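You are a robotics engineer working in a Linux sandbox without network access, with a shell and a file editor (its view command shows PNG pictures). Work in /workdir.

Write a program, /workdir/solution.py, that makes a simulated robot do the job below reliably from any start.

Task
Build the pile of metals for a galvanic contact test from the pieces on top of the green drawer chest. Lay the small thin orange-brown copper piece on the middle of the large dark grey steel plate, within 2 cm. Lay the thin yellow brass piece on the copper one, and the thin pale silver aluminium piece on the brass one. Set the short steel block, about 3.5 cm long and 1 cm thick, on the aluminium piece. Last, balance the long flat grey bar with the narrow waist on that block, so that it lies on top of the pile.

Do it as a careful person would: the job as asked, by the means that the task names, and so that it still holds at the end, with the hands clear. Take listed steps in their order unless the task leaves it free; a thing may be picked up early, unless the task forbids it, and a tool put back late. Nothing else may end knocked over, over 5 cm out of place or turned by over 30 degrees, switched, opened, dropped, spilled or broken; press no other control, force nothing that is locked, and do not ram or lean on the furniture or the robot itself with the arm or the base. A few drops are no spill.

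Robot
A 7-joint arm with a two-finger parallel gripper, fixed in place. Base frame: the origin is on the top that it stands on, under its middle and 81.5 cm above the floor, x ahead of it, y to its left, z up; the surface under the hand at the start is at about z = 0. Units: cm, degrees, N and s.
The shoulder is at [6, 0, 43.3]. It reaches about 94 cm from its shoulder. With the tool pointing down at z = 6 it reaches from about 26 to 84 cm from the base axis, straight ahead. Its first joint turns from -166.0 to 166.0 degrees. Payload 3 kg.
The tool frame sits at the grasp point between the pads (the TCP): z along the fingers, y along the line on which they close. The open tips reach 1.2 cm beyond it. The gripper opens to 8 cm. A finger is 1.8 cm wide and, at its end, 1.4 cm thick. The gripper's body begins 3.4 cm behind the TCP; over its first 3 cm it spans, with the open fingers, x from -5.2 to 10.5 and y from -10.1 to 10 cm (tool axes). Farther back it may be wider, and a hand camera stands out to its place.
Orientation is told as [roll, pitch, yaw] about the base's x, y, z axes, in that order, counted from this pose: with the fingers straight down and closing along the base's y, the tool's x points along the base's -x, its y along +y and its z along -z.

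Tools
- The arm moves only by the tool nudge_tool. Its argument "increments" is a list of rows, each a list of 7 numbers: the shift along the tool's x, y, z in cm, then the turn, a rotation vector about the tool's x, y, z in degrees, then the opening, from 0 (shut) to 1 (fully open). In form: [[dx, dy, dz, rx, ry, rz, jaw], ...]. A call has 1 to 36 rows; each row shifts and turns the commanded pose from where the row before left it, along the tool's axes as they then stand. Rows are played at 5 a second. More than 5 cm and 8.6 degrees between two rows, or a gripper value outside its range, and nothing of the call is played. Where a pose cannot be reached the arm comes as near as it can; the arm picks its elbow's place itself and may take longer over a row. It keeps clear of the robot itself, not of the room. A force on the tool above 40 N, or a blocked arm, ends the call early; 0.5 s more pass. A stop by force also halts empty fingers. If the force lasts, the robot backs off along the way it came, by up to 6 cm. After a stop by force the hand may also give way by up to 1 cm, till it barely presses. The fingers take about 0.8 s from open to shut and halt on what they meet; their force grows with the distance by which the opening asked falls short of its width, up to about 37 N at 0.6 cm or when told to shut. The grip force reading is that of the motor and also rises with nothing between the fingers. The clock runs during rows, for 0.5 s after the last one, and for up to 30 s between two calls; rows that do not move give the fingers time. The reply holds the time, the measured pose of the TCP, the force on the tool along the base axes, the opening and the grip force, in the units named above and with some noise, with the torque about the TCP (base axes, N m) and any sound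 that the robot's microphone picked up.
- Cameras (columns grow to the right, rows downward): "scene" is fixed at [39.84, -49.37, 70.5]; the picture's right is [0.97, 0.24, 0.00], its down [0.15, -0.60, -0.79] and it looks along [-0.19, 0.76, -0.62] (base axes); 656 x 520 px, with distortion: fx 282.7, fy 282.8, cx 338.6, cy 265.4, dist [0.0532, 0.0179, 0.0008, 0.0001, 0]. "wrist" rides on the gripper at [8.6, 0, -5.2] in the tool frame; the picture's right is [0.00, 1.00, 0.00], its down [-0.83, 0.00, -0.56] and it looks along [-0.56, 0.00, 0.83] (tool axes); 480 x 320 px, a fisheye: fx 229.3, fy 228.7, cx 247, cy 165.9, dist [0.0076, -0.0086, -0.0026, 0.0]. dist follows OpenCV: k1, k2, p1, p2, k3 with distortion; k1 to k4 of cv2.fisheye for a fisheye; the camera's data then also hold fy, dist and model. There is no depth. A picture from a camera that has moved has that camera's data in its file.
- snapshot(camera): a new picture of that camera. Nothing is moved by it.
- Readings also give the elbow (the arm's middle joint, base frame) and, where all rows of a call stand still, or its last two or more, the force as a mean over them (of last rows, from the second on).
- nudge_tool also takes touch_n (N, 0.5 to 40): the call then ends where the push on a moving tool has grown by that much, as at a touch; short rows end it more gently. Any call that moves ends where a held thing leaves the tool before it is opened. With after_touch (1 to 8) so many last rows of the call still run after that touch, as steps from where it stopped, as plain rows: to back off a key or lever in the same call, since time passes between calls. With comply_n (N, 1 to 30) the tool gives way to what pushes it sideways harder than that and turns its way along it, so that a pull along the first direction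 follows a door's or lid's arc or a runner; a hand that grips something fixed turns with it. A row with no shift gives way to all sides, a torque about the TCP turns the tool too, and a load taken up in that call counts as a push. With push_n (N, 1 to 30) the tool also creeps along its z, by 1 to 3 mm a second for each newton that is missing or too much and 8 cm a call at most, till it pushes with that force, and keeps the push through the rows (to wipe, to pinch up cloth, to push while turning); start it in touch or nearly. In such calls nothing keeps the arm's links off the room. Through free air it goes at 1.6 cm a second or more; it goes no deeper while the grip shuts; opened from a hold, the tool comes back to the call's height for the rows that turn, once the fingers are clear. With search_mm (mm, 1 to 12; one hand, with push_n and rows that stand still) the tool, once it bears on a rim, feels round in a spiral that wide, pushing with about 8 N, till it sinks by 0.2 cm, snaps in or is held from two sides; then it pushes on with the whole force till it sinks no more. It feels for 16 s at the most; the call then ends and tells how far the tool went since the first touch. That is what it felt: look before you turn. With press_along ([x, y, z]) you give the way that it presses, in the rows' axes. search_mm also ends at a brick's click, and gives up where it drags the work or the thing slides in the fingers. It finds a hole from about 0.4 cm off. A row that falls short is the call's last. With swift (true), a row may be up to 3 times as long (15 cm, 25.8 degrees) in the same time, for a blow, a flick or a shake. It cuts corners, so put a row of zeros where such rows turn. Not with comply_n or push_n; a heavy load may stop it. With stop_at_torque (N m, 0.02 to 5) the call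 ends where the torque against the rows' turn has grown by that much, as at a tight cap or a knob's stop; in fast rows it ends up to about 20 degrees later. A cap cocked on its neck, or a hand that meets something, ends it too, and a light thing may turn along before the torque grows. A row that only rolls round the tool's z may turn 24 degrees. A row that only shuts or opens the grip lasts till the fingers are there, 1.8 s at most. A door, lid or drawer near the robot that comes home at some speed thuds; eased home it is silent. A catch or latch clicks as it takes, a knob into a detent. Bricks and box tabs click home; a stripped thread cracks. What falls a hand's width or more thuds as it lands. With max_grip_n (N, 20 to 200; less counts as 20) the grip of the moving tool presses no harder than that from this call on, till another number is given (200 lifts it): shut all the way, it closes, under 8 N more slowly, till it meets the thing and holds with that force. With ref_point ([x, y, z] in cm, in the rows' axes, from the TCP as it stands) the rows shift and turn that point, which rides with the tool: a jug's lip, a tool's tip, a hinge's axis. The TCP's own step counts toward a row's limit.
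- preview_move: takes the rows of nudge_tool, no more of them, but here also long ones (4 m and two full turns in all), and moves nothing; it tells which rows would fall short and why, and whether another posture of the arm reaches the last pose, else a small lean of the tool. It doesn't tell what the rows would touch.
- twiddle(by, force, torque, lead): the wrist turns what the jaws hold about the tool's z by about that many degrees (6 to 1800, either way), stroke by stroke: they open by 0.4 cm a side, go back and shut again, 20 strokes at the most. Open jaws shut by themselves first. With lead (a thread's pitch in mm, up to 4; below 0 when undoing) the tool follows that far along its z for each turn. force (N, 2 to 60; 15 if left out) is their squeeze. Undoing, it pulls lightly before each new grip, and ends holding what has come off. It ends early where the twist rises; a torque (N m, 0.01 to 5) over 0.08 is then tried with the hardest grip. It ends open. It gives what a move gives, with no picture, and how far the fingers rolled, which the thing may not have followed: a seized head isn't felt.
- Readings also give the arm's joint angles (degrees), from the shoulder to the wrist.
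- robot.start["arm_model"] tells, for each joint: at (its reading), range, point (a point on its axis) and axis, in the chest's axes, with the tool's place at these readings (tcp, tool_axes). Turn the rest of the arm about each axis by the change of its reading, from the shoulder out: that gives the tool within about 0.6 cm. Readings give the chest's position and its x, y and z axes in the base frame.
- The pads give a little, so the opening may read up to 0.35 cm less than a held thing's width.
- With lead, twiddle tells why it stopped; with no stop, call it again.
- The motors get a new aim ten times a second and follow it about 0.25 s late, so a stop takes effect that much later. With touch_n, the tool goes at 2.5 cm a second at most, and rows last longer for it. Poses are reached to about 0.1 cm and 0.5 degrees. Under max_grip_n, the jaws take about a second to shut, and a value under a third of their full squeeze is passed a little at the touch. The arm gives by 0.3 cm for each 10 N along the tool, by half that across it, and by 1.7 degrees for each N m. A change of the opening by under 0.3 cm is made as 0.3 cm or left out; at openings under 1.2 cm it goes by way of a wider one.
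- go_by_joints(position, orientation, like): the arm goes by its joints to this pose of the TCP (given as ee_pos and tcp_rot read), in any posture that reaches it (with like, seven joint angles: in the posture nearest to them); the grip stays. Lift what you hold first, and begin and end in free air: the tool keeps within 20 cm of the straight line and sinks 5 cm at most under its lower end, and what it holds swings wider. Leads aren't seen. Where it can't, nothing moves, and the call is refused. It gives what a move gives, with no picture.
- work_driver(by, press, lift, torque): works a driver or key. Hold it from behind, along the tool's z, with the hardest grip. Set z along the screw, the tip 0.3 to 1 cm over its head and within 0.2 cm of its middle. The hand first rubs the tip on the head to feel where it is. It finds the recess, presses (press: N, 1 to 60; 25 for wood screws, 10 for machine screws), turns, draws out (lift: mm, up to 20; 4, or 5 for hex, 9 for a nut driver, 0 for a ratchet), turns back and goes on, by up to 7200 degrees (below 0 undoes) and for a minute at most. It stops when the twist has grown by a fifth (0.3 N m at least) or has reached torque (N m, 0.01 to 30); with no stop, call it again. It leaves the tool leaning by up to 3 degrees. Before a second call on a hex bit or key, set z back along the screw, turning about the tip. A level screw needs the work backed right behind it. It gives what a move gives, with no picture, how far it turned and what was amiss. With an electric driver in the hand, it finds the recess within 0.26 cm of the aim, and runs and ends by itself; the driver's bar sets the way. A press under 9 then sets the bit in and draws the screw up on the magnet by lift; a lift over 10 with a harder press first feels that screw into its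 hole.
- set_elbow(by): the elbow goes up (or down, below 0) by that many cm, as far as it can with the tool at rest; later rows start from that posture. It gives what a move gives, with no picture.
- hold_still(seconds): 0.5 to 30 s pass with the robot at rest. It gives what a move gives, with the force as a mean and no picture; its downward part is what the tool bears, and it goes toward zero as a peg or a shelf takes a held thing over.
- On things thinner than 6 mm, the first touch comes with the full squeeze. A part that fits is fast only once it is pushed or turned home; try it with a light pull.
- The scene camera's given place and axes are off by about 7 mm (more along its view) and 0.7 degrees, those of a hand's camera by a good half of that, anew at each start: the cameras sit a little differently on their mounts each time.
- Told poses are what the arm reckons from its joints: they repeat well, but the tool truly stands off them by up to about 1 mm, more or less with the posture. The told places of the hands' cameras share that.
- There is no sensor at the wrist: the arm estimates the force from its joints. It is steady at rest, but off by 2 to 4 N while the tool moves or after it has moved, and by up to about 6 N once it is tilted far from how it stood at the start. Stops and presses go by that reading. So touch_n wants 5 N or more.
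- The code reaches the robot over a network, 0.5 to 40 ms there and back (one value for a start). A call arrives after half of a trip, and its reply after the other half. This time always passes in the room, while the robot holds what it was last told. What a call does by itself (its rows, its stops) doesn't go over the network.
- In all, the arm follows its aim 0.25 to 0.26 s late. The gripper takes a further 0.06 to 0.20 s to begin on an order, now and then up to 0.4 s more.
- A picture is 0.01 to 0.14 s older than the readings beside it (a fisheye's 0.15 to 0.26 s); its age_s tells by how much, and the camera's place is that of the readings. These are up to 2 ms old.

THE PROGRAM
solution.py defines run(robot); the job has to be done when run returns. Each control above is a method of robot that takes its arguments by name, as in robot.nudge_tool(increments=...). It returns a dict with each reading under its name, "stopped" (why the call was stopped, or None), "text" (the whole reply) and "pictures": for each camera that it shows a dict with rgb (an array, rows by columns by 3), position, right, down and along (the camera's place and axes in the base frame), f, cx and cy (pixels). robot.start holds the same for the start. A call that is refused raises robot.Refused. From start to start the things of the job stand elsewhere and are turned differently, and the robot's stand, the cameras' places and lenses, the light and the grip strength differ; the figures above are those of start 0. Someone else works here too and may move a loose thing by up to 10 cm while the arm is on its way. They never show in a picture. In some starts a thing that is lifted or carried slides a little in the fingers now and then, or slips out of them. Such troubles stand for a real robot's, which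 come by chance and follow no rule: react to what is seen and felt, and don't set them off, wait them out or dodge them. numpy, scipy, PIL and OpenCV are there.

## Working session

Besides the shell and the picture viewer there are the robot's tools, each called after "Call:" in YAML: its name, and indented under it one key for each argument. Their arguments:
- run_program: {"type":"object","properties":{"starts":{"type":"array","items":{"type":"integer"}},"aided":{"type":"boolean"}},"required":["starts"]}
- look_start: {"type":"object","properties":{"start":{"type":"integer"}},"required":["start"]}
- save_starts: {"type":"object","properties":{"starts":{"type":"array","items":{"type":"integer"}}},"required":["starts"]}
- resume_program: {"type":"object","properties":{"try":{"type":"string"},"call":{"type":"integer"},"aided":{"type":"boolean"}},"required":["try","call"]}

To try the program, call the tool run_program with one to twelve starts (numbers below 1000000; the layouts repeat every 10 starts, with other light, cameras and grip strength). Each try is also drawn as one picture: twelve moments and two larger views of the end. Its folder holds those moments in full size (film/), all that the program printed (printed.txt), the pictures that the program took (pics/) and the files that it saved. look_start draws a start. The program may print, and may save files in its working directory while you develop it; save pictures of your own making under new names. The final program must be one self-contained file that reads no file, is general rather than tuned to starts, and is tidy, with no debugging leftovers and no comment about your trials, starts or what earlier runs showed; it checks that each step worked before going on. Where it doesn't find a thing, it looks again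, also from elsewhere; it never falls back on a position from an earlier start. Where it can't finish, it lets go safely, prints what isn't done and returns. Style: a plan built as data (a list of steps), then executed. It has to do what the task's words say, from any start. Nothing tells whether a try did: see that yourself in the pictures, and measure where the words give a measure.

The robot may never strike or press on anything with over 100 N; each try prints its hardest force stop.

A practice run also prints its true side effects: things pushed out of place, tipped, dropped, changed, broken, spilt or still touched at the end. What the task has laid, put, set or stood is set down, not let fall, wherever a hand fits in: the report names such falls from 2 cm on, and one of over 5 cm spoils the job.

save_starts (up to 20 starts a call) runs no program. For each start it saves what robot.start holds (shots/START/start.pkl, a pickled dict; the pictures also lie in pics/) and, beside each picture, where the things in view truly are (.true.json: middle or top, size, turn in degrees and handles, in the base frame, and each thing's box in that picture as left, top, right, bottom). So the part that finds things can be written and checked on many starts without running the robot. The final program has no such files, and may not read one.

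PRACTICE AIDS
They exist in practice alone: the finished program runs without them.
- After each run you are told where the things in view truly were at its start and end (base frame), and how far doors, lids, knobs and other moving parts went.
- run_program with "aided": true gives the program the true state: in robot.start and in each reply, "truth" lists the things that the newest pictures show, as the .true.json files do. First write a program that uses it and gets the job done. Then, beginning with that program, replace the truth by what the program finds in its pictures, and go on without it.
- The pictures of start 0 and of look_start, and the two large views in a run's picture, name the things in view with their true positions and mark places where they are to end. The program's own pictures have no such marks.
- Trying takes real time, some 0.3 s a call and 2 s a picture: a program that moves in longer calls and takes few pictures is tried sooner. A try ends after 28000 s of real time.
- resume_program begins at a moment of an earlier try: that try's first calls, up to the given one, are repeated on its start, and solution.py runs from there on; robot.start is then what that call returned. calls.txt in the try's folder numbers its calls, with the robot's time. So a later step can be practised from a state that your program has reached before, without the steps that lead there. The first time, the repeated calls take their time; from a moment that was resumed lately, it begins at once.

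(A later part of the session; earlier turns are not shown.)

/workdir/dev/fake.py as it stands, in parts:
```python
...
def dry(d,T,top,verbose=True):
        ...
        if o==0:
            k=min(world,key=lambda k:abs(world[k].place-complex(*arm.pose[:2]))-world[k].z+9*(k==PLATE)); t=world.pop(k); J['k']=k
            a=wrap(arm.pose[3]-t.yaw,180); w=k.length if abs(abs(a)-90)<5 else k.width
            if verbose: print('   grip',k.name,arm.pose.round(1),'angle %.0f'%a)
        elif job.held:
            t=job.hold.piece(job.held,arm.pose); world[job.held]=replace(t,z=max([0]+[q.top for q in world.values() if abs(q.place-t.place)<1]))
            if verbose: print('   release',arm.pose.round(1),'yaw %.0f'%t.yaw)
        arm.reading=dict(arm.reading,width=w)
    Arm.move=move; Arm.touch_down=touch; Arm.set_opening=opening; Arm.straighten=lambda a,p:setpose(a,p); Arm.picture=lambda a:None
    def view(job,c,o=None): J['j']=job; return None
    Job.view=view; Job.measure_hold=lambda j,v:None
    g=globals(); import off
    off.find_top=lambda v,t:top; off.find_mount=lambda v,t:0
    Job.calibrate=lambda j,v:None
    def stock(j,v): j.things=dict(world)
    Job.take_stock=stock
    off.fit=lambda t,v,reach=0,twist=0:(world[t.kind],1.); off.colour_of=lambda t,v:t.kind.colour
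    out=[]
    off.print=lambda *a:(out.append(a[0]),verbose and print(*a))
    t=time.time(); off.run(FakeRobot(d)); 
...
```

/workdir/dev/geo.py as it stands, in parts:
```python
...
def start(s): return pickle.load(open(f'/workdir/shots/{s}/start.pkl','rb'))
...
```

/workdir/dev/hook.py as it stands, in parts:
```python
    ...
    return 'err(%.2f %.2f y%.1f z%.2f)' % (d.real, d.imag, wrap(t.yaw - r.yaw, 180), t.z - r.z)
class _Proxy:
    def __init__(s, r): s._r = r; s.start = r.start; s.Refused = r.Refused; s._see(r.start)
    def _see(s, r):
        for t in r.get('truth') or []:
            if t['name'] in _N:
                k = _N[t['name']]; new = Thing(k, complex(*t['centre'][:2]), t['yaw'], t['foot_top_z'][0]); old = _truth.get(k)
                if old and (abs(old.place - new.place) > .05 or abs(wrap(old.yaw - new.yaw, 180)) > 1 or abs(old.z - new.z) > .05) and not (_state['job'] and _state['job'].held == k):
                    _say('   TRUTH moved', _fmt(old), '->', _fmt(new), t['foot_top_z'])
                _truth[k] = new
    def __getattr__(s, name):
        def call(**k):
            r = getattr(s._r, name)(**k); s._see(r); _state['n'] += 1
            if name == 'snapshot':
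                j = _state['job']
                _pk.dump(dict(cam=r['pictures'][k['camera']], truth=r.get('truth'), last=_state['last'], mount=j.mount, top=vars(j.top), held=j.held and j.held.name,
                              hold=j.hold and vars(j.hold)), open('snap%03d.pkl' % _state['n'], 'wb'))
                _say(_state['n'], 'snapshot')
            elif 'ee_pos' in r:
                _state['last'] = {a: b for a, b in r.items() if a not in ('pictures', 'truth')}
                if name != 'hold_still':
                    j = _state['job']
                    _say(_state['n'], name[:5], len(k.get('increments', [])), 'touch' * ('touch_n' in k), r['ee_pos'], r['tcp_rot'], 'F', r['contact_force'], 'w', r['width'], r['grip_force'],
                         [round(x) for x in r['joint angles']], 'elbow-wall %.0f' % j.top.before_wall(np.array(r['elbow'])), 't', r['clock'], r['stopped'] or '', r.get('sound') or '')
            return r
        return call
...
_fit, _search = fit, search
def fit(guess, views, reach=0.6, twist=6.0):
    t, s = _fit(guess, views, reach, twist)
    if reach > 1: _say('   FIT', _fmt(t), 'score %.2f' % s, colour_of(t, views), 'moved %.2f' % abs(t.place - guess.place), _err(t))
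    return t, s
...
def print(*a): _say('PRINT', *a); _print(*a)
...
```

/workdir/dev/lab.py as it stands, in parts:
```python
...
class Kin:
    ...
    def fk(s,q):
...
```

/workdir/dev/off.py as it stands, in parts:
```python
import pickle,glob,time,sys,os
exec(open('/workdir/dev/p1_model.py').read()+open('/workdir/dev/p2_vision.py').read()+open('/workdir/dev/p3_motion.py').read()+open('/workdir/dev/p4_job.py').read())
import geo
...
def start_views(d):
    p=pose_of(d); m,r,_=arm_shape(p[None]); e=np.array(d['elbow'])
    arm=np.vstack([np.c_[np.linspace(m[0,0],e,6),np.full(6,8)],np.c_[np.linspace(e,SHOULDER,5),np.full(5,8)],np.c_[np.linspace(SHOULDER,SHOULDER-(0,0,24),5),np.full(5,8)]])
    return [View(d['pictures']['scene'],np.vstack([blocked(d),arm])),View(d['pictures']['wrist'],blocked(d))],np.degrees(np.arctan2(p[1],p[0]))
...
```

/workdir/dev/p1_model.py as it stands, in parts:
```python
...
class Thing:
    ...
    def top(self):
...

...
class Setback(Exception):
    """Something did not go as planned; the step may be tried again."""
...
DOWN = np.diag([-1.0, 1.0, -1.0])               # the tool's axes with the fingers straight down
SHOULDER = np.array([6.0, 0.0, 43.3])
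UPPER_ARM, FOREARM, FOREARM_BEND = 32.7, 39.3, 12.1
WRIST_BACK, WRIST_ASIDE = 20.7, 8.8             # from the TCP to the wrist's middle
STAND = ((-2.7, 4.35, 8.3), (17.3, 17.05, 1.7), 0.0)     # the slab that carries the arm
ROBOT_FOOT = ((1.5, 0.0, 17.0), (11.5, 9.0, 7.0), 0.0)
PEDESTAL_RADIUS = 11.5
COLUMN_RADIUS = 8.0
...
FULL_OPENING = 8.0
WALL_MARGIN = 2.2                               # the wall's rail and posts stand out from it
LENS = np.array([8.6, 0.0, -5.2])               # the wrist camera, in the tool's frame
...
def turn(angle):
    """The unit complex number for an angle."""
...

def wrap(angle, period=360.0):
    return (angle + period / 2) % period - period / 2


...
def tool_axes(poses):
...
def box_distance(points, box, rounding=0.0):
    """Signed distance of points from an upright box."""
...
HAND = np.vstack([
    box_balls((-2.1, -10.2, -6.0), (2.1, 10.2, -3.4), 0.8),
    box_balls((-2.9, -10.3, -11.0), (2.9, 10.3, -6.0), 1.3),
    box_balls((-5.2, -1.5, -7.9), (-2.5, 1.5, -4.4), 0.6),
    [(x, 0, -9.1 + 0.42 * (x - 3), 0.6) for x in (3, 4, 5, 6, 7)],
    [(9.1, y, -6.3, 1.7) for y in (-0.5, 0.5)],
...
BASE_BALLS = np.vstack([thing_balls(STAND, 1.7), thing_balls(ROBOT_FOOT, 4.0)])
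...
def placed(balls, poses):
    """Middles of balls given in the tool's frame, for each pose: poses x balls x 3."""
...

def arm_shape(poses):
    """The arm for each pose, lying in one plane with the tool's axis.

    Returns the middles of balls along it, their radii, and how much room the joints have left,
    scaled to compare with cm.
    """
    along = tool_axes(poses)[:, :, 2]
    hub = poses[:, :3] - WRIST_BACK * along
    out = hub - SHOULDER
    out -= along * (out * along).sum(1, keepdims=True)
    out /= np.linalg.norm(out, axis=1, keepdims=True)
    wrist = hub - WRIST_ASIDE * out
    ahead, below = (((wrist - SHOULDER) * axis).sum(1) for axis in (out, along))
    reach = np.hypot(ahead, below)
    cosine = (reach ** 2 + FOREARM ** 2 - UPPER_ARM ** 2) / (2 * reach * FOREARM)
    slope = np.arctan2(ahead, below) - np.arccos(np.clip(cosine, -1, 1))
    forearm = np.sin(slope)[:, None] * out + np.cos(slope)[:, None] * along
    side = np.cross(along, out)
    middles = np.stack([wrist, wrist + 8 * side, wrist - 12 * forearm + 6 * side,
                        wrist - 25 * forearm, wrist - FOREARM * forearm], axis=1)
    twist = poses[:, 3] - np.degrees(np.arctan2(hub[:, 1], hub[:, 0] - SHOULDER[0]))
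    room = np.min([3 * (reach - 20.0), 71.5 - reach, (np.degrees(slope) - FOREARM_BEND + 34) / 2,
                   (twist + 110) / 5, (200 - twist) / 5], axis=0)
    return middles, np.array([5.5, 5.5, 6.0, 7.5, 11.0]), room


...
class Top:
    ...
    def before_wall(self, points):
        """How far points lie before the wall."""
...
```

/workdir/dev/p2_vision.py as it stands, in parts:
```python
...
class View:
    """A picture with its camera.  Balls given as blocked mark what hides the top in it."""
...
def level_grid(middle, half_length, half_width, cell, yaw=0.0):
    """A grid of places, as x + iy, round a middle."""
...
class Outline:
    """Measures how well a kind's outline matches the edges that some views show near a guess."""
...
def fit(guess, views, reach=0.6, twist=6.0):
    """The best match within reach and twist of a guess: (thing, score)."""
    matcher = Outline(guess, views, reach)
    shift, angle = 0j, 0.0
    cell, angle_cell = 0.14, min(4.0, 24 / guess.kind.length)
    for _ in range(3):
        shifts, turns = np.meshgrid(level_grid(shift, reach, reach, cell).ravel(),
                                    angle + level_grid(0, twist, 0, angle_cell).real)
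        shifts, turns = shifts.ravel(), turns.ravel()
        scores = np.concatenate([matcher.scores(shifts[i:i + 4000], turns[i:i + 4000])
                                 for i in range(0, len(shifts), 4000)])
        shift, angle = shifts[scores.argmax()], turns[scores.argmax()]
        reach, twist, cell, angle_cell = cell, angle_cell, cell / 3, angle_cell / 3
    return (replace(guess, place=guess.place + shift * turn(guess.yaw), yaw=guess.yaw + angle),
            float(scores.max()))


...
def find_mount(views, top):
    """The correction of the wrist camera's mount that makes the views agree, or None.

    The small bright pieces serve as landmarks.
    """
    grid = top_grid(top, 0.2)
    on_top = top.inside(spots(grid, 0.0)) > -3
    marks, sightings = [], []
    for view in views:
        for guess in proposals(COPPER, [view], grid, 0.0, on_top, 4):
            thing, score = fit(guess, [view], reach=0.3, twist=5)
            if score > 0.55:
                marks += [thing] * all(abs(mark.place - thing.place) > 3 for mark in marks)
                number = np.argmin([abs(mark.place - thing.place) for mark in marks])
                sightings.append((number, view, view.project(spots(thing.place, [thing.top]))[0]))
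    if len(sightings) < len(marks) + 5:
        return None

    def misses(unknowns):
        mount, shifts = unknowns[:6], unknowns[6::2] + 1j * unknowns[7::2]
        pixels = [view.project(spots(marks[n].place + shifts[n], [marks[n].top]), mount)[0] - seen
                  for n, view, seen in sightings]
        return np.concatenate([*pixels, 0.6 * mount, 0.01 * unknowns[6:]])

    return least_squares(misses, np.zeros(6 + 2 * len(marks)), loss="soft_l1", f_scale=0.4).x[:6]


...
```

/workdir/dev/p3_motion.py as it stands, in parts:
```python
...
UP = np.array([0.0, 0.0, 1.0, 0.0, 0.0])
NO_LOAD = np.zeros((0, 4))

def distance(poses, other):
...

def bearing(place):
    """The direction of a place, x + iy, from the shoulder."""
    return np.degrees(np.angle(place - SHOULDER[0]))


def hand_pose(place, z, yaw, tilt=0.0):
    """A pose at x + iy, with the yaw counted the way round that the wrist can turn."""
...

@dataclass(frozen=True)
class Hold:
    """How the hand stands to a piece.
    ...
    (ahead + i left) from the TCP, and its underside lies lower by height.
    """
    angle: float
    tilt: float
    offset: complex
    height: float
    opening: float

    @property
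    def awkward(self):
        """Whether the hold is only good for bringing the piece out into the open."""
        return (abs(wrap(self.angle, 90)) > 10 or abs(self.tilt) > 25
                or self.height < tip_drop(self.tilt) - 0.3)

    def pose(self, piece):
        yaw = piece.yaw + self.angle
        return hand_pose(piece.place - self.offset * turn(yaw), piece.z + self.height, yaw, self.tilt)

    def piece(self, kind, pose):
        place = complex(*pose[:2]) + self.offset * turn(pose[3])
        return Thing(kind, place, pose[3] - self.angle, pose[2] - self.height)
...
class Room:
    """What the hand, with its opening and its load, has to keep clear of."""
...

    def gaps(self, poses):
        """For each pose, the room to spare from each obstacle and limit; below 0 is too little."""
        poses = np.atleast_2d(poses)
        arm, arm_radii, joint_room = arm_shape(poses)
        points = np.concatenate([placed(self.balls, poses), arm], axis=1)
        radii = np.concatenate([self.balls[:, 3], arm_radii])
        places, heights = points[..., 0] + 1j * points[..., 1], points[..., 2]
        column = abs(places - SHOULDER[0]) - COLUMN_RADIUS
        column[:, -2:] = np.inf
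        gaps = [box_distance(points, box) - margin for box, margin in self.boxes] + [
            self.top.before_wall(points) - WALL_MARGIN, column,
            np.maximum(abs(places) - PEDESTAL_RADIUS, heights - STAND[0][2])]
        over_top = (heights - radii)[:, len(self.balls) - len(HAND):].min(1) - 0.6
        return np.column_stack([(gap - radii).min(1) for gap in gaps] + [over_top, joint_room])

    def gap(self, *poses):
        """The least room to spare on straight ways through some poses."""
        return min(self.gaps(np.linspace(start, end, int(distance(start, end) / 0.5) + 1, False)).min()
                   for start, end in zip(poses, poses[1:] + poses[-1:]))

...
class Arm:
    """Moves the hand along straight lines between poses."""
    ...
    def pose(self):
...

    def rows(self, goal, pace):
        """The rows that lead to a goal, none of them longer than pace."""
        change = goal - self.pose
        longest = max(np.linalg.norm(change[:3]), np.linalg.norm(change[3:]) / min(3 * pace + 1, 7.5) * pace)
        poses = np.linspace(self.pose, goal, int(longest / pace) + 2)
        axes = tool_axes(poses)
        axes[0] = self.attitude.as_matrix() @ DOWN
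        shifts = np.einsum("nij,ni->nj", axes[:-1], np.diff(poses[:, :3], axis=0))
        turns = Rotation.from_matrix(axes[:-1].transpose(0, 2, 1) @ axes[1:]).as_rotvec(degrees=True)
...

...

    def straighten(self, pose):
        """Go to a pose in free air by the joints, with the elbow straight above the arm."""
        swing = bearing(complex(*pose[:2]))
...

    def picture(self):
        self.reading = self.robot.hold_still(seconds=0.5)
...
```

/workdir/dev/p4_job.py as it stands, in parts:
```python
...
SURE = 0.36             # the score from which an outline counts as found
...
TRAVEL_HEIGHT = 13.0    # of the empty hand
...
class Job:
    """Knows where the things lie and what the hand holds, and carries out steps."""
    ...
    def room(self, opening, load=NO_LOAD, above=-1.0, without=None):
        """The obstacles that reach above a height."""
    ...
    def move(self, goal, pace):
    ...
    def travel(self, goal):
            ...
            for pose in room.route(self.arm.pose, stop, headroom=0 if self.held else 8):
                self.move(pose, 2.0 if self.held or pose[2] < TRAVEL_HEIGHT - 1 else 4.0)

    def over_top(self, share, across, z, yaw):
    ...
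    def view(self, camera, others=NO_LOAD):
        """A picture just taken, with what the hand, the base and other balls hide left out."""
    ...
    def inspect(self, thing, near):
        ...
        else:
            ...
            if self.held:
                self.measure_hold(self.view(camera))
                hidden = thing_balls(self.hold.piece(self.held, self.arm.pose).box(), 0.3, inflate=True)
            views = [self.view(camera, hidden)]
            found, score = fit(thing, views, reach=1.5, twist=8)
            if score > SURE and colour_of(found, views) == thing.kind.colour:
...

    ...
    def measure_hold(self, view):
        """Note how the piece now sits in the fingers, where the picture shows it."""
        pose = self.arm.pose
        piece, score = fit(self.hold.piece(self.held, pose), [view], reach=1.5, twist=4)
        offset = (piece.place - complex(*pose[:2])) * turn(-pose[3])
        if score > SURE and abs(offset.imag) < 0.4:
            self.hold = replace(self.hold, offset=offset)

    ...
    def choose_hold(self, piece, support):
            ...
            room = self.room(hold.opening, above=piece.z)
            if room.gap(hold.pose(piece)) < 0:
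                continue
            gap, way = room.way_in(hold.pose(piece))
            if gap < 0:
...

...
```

```bash
cd /workdir/dev
python - <<'EOF'
s=open('p1_model.py').read()
a=s.index('def arm_shape'); b=s.index('@dataclass(frozen=True)\nclass Top')
s=s[:a]+'''def plain_roll(poses):
    """The reading of the last joint where the wrist lies straight towards the shoulder."""
    axes = tool_axes(poses)
    outward = ((poses[:, :3] - WRIST_BACK * axes[:, :, 2] - SHOULDER) * (1, 1, 0))[:, None] @ axes
    roughly = bearing(poses[:, 0] + 1j * poses[:, 1]) - poses[:, 3]
    return roughly + wrap(np.degrees(np.arctan2(outward[:, 0, 1], -outward[:, 0, 0])) - roughly)


def arm_shape(poses, swivel):
    """The arm for each pose, with its wrist swung round the tool's axis by swivel.

    Returns the middles of balls along it, whose radii are ARM_RADII, and how much room the
    joints have left, scaled to compare with cm.
    """
    axes, roll = tool_axes(poses), plain_roll(poses) + swivel
    along = axes[:, :, 2]
    out = turn(roll).imag[:, None] * axes[:, :, 1] - turn(roll).real[:, None] * axes[:, :, 0]
    left = np.cross(out, along)
    wrist = poses[:, :3] - WRIST_BACK * along - WRIST_ASIDE * out
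    reach = np.linalg.norm(wrist - SHOULDER, axis=1)
    ahead, below = (((wrist - SHOULDER) * axis).sum(1) for axis in (out, along))
    cosine = (reach ** 2 + FOREARM ** 2 - UPPER_ARM ** 2) / (2 * reach * FOREARM)
    cosine = np.cos(np.arccos(np.clip(cosine, -1, 1)) + FOREARM_BEND) * reach / np.hypot(ahead, below)
    hinge = np.arctan2(ahead, below) - np.arccos(np.clip(cosine, -1, 1))
    forearm = np.sin(hinge)[:, None] * out + np.cos(hinge)[:, None] * along
    middles = np.stack([wrist - back * forearm + aside * left for back, aside in ARM_BALLS], axis=1)
    return middles, np.min([3 * (reach - 20.0), 71.5 - reach, 50 * (0.99 - cosine),
                            (np.degrees(hinge) + 34) / 2, (roll + 200) / 5, (110 - roll) / 5], axis=0)


'''+s[b:]
s=s.replace("UPPER_ARM, FOREARM, FOREARM_BEND = 32.7, 39.3, 12.1","UPPER_ARM, FOREARM, FOREARM_BEND = 32.7, 39.3, np.radians(12.1)")
s=s.replace("STAND = (","""ARM_BALLS = [(0, 0), (0, 7.6), (11, 7.3), (19, 3.5), (27, 0), (38, 0)]      # (up the forearm, left)
ARM_RADII = np.array([5.5, 5.2, 3.8, 5.2, 6.5, 11.0])
STAND = (""",1)
s=s.replace("WALL_MARGIN = 2.2 ","WALL_MARGIN = 2.3 ")
s=s.replace('''def wrap(''','''def bearing(place):
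    """The direction of a place, x + iy, from the shoulder."""
    return np.degrees(np.angle(place - SHOULDER[0]))


def wrap(''')
open('p1_model.py','w').write(s)

s=open('p3_motion.py').read()
s=s.replace('''def bearing(place):
    """The direction of a place, x + iy, from the shoulder."""
    return np.degrees(np.angle(place - SHOULDER[0]))


''','')
s=s.replace('''NO_LOAD = np''','''SWIVELS = np.arange(0, 49, 8)                   # by which the forearm may be swung off the wall
SWIVEL_DRIFT = 10                               # how far it may swing by itself in a short move
NO_LOAD = np''')
a=s.index('    def gaps(self, poses):'); b=s.index('    def gap(self, *poses):')
s=s[:a]+'''    def forearm_gap(self, poses, swivel):
        """The room to spare between the wall and an arm that is swung away from it by swivel."""
        middles, _ = arm_shape(poses, np.sign(self.top.wall) * (swivel - SWIVEL_DRIFT))
        return (self.top.before_wall(middles) - ARM_RADII).min(1) - WALL_MARGIN

    def gaps(self, poses):
        """For each pose, the room to spare from each obstacle and limit; below 0 is too little."""
        poses = np.atleast_2d(poses)
        off_wall = np.minimum(self.forearm_gap(poses.repeat(len(SWIVELS), 0), np.tile(SWIVELS, len(poses))),
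                              1.0).reshape(len(poses), -1)
        arm, joint_room = arm_shape(poses, np.sign(self.top.wall) * SWIVELS[off_wall.argmax(1)])
        points = np.concatenate([placed(self.balls, poses), arm[:, :3]], axis=1)
        radii = np.concatenate([self.balls[:, 3], ARM_RADII[:3]])
        places, heights = points[..., 0] + 1j * points[..., 1], points[..., 2]
        gaps = [box_distance(points, box) - margin for box, margin in self.boxes] + [
            self.top.before_wall(points) - WALL_MARGIN, abs(places - SHOULDER[0]) - COLUMN_RADIUS,
            np.maximum(abs(places) - PEDESTAL_RADIUS, heights - STAND[0][2])]
        over_top = (heights - radii)[:, len(self.balls) - len(HAND):].min(1) - 0.6
        return np.column_stack([(gap - radii).min(1) for gap in gaps]
                               + [over_top, off_wall.max(1), joint_room])

'''+s[b:]
s=s.replace('''    def rows(self, goal, pace):''','''    @property
    def swivel(self):
        return self.reading["joint angles"][6] - plain_roll(self.pose[None])[0]

    def rows(self, goal, pace):''')
a=s.index('    def straighten(self, pose):'); b=s.index('    def picture(self):')
s=s[:a]+'''    def by_joints(self, position, orientation, joints):
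        self.reading = self.robot.go_by_joints(position=list(map(float, position)),
                                               orientation=list(map(float, orientation)),
                                               like=list(map(float, joints)))
        if self.reading["stopped"]:
            raise Setback(self.reading["stopped"])

    def straighten(self, pose):
        """Go to an upright pose in free air, with the elbow straight above the arm."""
        towards = bearing(complex(*pose[:2]))
        self.by_joints(pose[:3], (0, 0, wrap(pose[3])), (towards, -4, 0, 156, 0, 27, towards - pose[3]))

    def swing(self, angle):
        """Swing the forearm round the tool's axis, by up to an angle, with the tool at rest."""
        self.by_joints(self.reading["ee_pos"], self.reading["tcp_rot"],
                       np.add(self.reading["joint angles"], (0, 0, 0, 0, -angle, 0, angle)))

'''+s[b:]
open('p3_motion.py','w').write(s)

s=open('p4_job.py').read()
s=s.replace('''                self.move(pose, 2.0 if self.held or pose[2] < TRAVEL_HEIGHT - 1 else 4.0)
''','''                self.glide(room, pose, 2.0 if self.held or pose[2] < TRAVEL_HEIGHT - 1 else 4.0)

    def glide(self, room, goal, pace):
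        """Move straight to a goal; near the wall in stages, swinging the forearm away from it."""
        stages = np.linspace(self.arm.pose, goal, int(distance(self.arm.pose, goal) / 6) + 2)[1:]
        away = np.sign(self.top.wall)
        safe = np.logical_and.accumulate(room.forearm_gap(stages, -35) > 0)
        for stage in stages[max(safe.sum() - 1, 0):]:
            for swings in itertools.count():
                if room.forearm_gap(np.array([stage]), away * self.arm.swivel)[0] > -0.2:
                    break
                if swings == 8:
                    raise Setback("the forearm does not get clear of the wall")
                self.arm.swing(18 * away)
            self.move(stage, pace)
''')
s=s.replace('''                self.measure_hold(self.view(camera))''','''                self.measure_hold(View(camera, BASE_BALLS, self.mount))''')
s=s.replace('''        piece, score = fit(self.hold.piece(self.held, pose), [view], reach=1.5, twist=4)
        offset = (piece.place - complex(*pose[:2])) * turn(-pose[3])
        if score > SURE and abs(offset.imag) < 0.4:
            self.hold = replace(self.hold, offset=offset)''','''        along_pads = (0.15, 1.2) if self.hold.angle % 180 else (2.0, 0.15)
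        piece, score = fit(self.hold.piece(self.held, pose), [view], along_pads, twist=2)
        if score > SURE:
            self.hold = replace(self.hold, offset=(piece.place - complex(*pose[:2])) * turn(-pose[3]))''')
s=s.replace("fit(thing, views, reach=1.5, twist=8)","fit(thing, views, reach=(1.5, 1.5), twist=8)")
s=s.replace('''            if room.gap(hold.pose(piece)) < 0:
                continue
''','''            shut = self.room(hold.opening - 1, above=piece.z, without=piece.kind)
            if min(room.gap(hold.pose(piece)), shut.gap(hold.pose(piece))) < 0:
                continue
''')
open('p4_job.py','w').write(s)

s=open('p2_vision.py').read()
s=s.replace("def fit(guess, views, reach=0.6, twist=6.0):\n    \"\"\"The best match within reach and twist of a guess: (thing, score).\"\"\"\n    matcher = Outline(guess, views, reach)",
 "def fit(guess, views, reach=(0.6, 0.6), twist=6.0):\n    \"\"\"The best match within reach (along, across) and twist of a guess: (thing, score).\"\"\"\n    matcher = Outline(guess, views, max(reach))")
s=s.replace("level_grid(shift, reach, reach, cell).ravel(),\n                                    angle","level_grid(shift, *reach, cell).ravel(),\n                                    angle")
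s=s.replace("reach, twist, cell, angle_cell = cell, angle_cell, cell / 3, angle_cell / 3","reach, twist, cell, angle_cell = (cell, cell), angle_cell, cell / 3, angle_cell / 3")
s=s.replace("fit(guess, [view], reach=0.3, twist=5)","fit(guess, [view], reach=(0.3, 0.3), twist=5)")
open('p2_vision.py','w').write(s)
s=open('hook.py').read()
s=s.replace("def fit(guess, views, reach=0.6, twist=6.0):","def fit(guess, views, reach=(0.6, 0.6), twist=6.0):").replace("if reach > 1:","if max(reach) > 1:")
s=s.replace("'elbow-wall %.0f' % j.top.before_wall(np.array(r['elbow']))","'wall %.1f' % _arm_gap(j, r), [l for l in r['text'].split('\\n') if 'leant' in l or 'touch' in l] or ''")
s=s.replace("class _Proxy:","""def _arm_gap(j, r):
    m = j.arm.robot.start['arm_model']; pts = np.array(m['point']); ax = np.array(m['axis']); ax = ax / np.linalg.norm(ax, axis=1)[:, None]
    R = np.eye(3); t = np.zeros(3); P = []; A = []
    for i in range(7):
        P.append(R @ pts[i] + t + SHOULDER * (0, 0, 1)); A.append(R @ ax[i])
        Ri = Rotation.from_rotvec(ax[i] * (r['joint angles'][i] - m['at'][i]), degrees=True).as_matrix(); t = t + R @ (pts[i] - Ri @ pts[i]); R = R @ Ri
    return (j.top.before_wall(np.array([P[5] - b * A[4] + a * A[5] for b, a in ARM_BALLS])) - ARM_RADII).min()
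class _Proxy:""")
s=s.replace("r['stopped'] or ''","(r['stopped'] or '')[:75]")
open('hook.py','w').write(s)
s=open('fake.py').read()
s=s.replace("Arm.picture=lambda a:None","Arm.picture=lambda a:None; Arm.swivel=property(lambda a:np.sign(top.wall)*max(SWIVELS,key=lambda v:Room(top,[],8).forearm_gap(a.pose[None],v)[0])); Job.glide=lambda j,r,g,p:j.move(g,p)")
s=s.replace("g=globals(); import off","import off; off.View=lambda *a:None")
open('fake.py','w').write(s)
s=open('off.py').read()
s=s.replace("m,r,_=arm_shape(p[None])","m,_=arm_shape(p[None],0)")
open('off.py','w').write(s)
EOF
python - <<'EOF'
import sys; sys.path.insert(0,'/workdir/dev')
from off import *
from lab import Kin
k=Kin(geo.start(1))
for q in ([34, 41, -8, 130, 25, 11, -78],[-10, 56, 17, 97, -26, 32, -60],[-40, 64, 58, 136, 20, 0, 66],[-18, 36, 3, 162, 6, -18, -111],[-31, 23, 55, 138, 73, 30, 42]):
    p,R,P,A=k.fk(np.array(q,float)); y,t,r=Rotation.from_matrix(R@DOWN).as_euler('ZYX',degrees=True); pose=hand_pose(complex(*p[:2]),p[2],y,t)[None]
    sw=q[6]-plain_roll(pose); m,room=arm_shape(pose,sw)
    print(sw.round(),np.abs(m[0]-np.array([P[5]-b*A[4]+a*A[5] for b,a in ARM_BALLS])).max().round(2),room.round(1))
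EOF
python fake.py 1 0 1 3 4 5 6 7 8 9 2>&1 | cut -c1-150 | grep -v "lies on"
```

```text
[-19.] 0.08 [20.5]
[16.] 0.58 [11.8]
[-33.] 0.58 [8.8]
[-5.] 0.04 [7.9]
[-56.] 1.48 [4.3]
== start 0
   grip copper piece [ 47.9  36.1   1.4 135.   -8. ] angle 0
   release [  8.4  35.8   2.3 132.   -8. ] yaw -48
   grip brass piece [36.5 20.4  1.4 61.  -8. ] angle 0
   release [  8.4  35.8   2.6 132.   -8. ] yaw -48
   grip aluminium piece [ 26.5   9.1   1.5 171.  -16. ] angle -90
   release [  8.5  35.7   3.  132.  -16. ] yaw -138
   grip steel block [ 15.2  45.6   1.3 154.    0. ] angle -75
Looking again: the steel block needs a better grip.
   release [ 22.   33.1   1.4 154.    0. ] yaw 49
   grip steel block [ 21.8  33.3   1.4 139.   -8. ] angle -90
   release [  8.4  35.8   3.2 132.   -8. ] yaw 42
   grip flat bar [ 34.1  44.6   1.3 142.    0. ] angle 0
   release [  8.6  35.6   4.1 132.    0. ] yaw 132
(112, 8.845206022262573)
== start 1
   grip copper piece [34.4 -8.3  1.3 90.   0. ] angle 0
   release [52.5 16.8  2.2 81.   0. ] yaw -99
   grip brass piece [46.  -8.8  1.3 34.   0. ] angle 0
   release [52.5 16.8  2.5 81.   0. ] yaw -99
   grip aluminium piece [ 35.7  12.1   1.3 148.    0. ] angle 0
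   release [52.5 16.8  2.8 81.   0. ] yaw -99
   grip steel block [ 25.6  -5.    1.5 143.  -16. ] angle 0
   release [ 52.5  16.9   3.3  81.  -16. ] yaw 81
   grip flat bar [ 63.4  -7.8   1.3 -46.    0. ] angle 0
   release [52.5 16.8  4.1 81.   0. ] yaw 81
(86, 3.0508861541748047)
== start 3
   grip copper piece [ 45.7 -10.3   1.3  90.    0. ] angle 0
   release [ 29.6   9.7   2.2 143.    0. ] yaw -37
   grip brass piece [ 30.1  -9.2   1.3 105.    0. ] angle 0
   release [ 29.6   9.7   2.5 143.    0. ] yaw -37
   grip aluminium piece [27.3 -1.6  1.4  3.   8. ] angle -0
   release [ 29.3   9.9   2.9 -37.    8. ] yaw -37
   grip steel block [49.4 24.4  1.4 45.  -8. ] angle 0
   release [ 30.    9.4   3.2 143.   -8. ] yaw 143
   grip flat bar [60.9 18.6  1.3 37.   0. ] angle -0
   release [ 29.6   9.7   4.1 143.    0. ] yaw 143
(82, 2.8377835750579834)
== start 4
   grip copper piece [ 37.6 -12.4   1.3  90.    0. ] angle 0
   release [ 43.9  19.7   2.2 103.    0. ] yaw -77
   grip brass piece [ 29.  -15.6   1.3 -46.    0. ] angle 0
   release [ 43.6  20.9   2.5 103.    0. ] yaw -77
   grip aluminium piece [ 25.8  -0.9   1.5 146.  -16. ] angle 0
   release [ 43.3  22.2   3.  103.  -16. ] yaw 103
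   grip steel block [ 27.   22.2   1.5 104.  -16. ] angle -90
   release [ 43.6  21.    3.3 103.  -16. ] yaw -167
   grip flat bar [ 52.6  -5.3   1.3 161.    0. ] angle 0
   release [43.  19.9  4.1 58.   0. ] yaw 58
(94, 5.06804895401001)
== start 5
   grip copper piece [ 59.2  49.4   1.3 135.    0. ] angle 0
   release [32.1 45.7  2.2 90.   0. ] yaw -90
   grip brass piece [ 23.8  17.5   1.4 174.   -8. ] angle -90
   release [ 31.8  45.7   2.6 180.   -8. ] yaw -90
   grip aluminium piece [21.6 38.1  1.3 32.   0. ] angle 0
   release [32.1 45.7  2.8 90.   0. ] yaw 90
   grip steel block [11.3 21.1  1.6 74.  48. ] angle 25
Looking again: the steel block needs a better grip.
   release [17.1 34.4  1.7 74.  48. ] yaw -131
   grip steel block [16.4 33.1  1.3 49.   0. ] angle 0
   release [32.1 45.7  3.1 90.   0. ] yaw -90
   grip flat bar [ 39.4  61.7   1.3 163.    0. ] angle 0
   release [32.1 45.7  4.1 90.   0. ] yaw 90
(112, 8.196756839752197)
== start 6
   grip copper piece [74.2 -8.8  1.3 90.   0. ] angle 0
   release [ 50.7 -11.    2.2  -1.    0. ] yaw -181
   grip brass piece [ 25.6   2.5   1.5 -34.   16. ] angle -0
   release [ 50.6 -11.    2.7  -1.   16. ] yaw -1
   grip aluminium piece [27.3  8.3  1.4  9.   8. ] angle 0
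   release [ 50.4 -11.    2.9  -1.    8. ] yaw -1
   grip steel block [35.4  1.8  1.3 17.   0. ] angle 0
   release [ 50.7 -11.    3.1  -1.    0. ] yaw -1
   grip flat bar [73.1 13.6  1.3 57.   0. ] angle 0
   release [ 50.7 -11.    4.1  -1.    0. ] yaw -1
(85, 3.4306442737579346)
== start 7
   grip copper piece [ 50.6 -56.1   1.3  45.    0. ] angle 0
   release [ 40.7 -20.8   2.2 -38.    0. ] yaw -218
   grip brass piece [  5.1 -21.7   1.5 -55.   16. ] angle -90
   release [  40.8  -20.7    2.7 -128.    16. ] yaw -218
   grip aluminium piece [ 14.7 -34.6   1.3  40.    0. ] angle 0
   release [ 40.7 -20.8   2.8 -38.    0. ] yaw -218
   grip steel block [ 33.7 -32.    1.3 -11.    0. ] angle 0
   release [ 40.7 -20.8   3.1 -38.    0. ] yaw -218
   grip flat bar [ 54.8 -40.3   1.3 147.    0. ] angle 0
   release [ 40.7 -20.8   4.1 -38.    0. ] yaw -38
(86, 3.1911075115203857)
== start 8
   grip copper piece [ 59.   45.2   1.3 135.    0. ] angle 0
   release [23.5 39.   2.2 34.   0. ] yaw -146
   grip brass piece [43.  25.7  1.3  7.   0. ] angle 0
   release [23.5 39.   2.5 34.   0. ] yaw -146
   grip aluminium piece [27.5  3.6  1.4 -2.   8. ] angle -90
   release [ 23.7  38.7   2.9 124.    8. ] yaw 34
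   grip steel block [ 34.7  26.9   1.3 176.    0. ] angle 0
   release [23.5 39.   3.1 34.   0. ] yaw 34
   grip flat bar [44.4 64.7  1.3 -2.   0. ] angle 0
   release [23.5 39.   4.1 34.   0. ] yaw 34
(83, 2.883392333984375)
== start 9
   grip copper piece [ 39.9 -61.4   1.3  45.    0. ] angle 0
   release [ 30.9 -47.    2.2  81.    0. ] yaw -99
   grip brass piece [ 30.8 -24.2   1.3 -76.    0. ] angle -90
   release [ 30.9 -47.    2.5 -24.    0. ] yaw -114
   grip aluminium piece [  14.9  -19.3    1.5 -111.    16. ] angle 90
   release [ 31.3 -47.2   3.  -24.   16. ] yaw -294
   grip steel block [ 24.2  -6.8   1.5 -30.   16. ] angle 75
Looking again: the steel block needs a better grip.
   release [ 28.8  -9.2   1.6 -30.   16. ] yaw -285
   grip steel block [28.9 -9.3  1.3 75.   0. ] angle 0
   release [ 30.9 -47.    3.1  66.    0. ] yaw 66
   grip flat bar [ 37.9 -31.4   1.5   2.   16. ] angle 0
   release [ 30.8 -47.1   4.3  66.   16. ] yaw -114
(115, 5.498968124389648)
```

```bash
cd /workdir/dev; ls; cat build.sh; wc -l p*.py hook.py
```

```text
__pycache__
build.sh
fake.py
geo.py
hook.py
lab.py
m1.py
motion0.py
off.py
p1_model.py
p2_vision.py
p3_motion.py
p4_job.py
t1.py
t2.py
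t3.py
t4.py
t5.py
v1.py
v2.py
v3.py
v4.py
v5.py
#!/bin/bash
# build.sh      -> final solution.py ;  build.sh dev -> with logging hook appended
cd /workdir/dev
cat p1_model.py p2_vision.py p3_motion.py p4_job.py > /workdir/solution.py
[ "$1" = dev ] && cat hook.py >> /workdir/solution.py
python -m py_compile /workdir/solution.py && wc -l /workdir/solution.py
  258 p1_model.py
  351 p2_vision.py
  278 p3_motion.py
  374 p4_job.py
   75 hook.py
 1336 total
```

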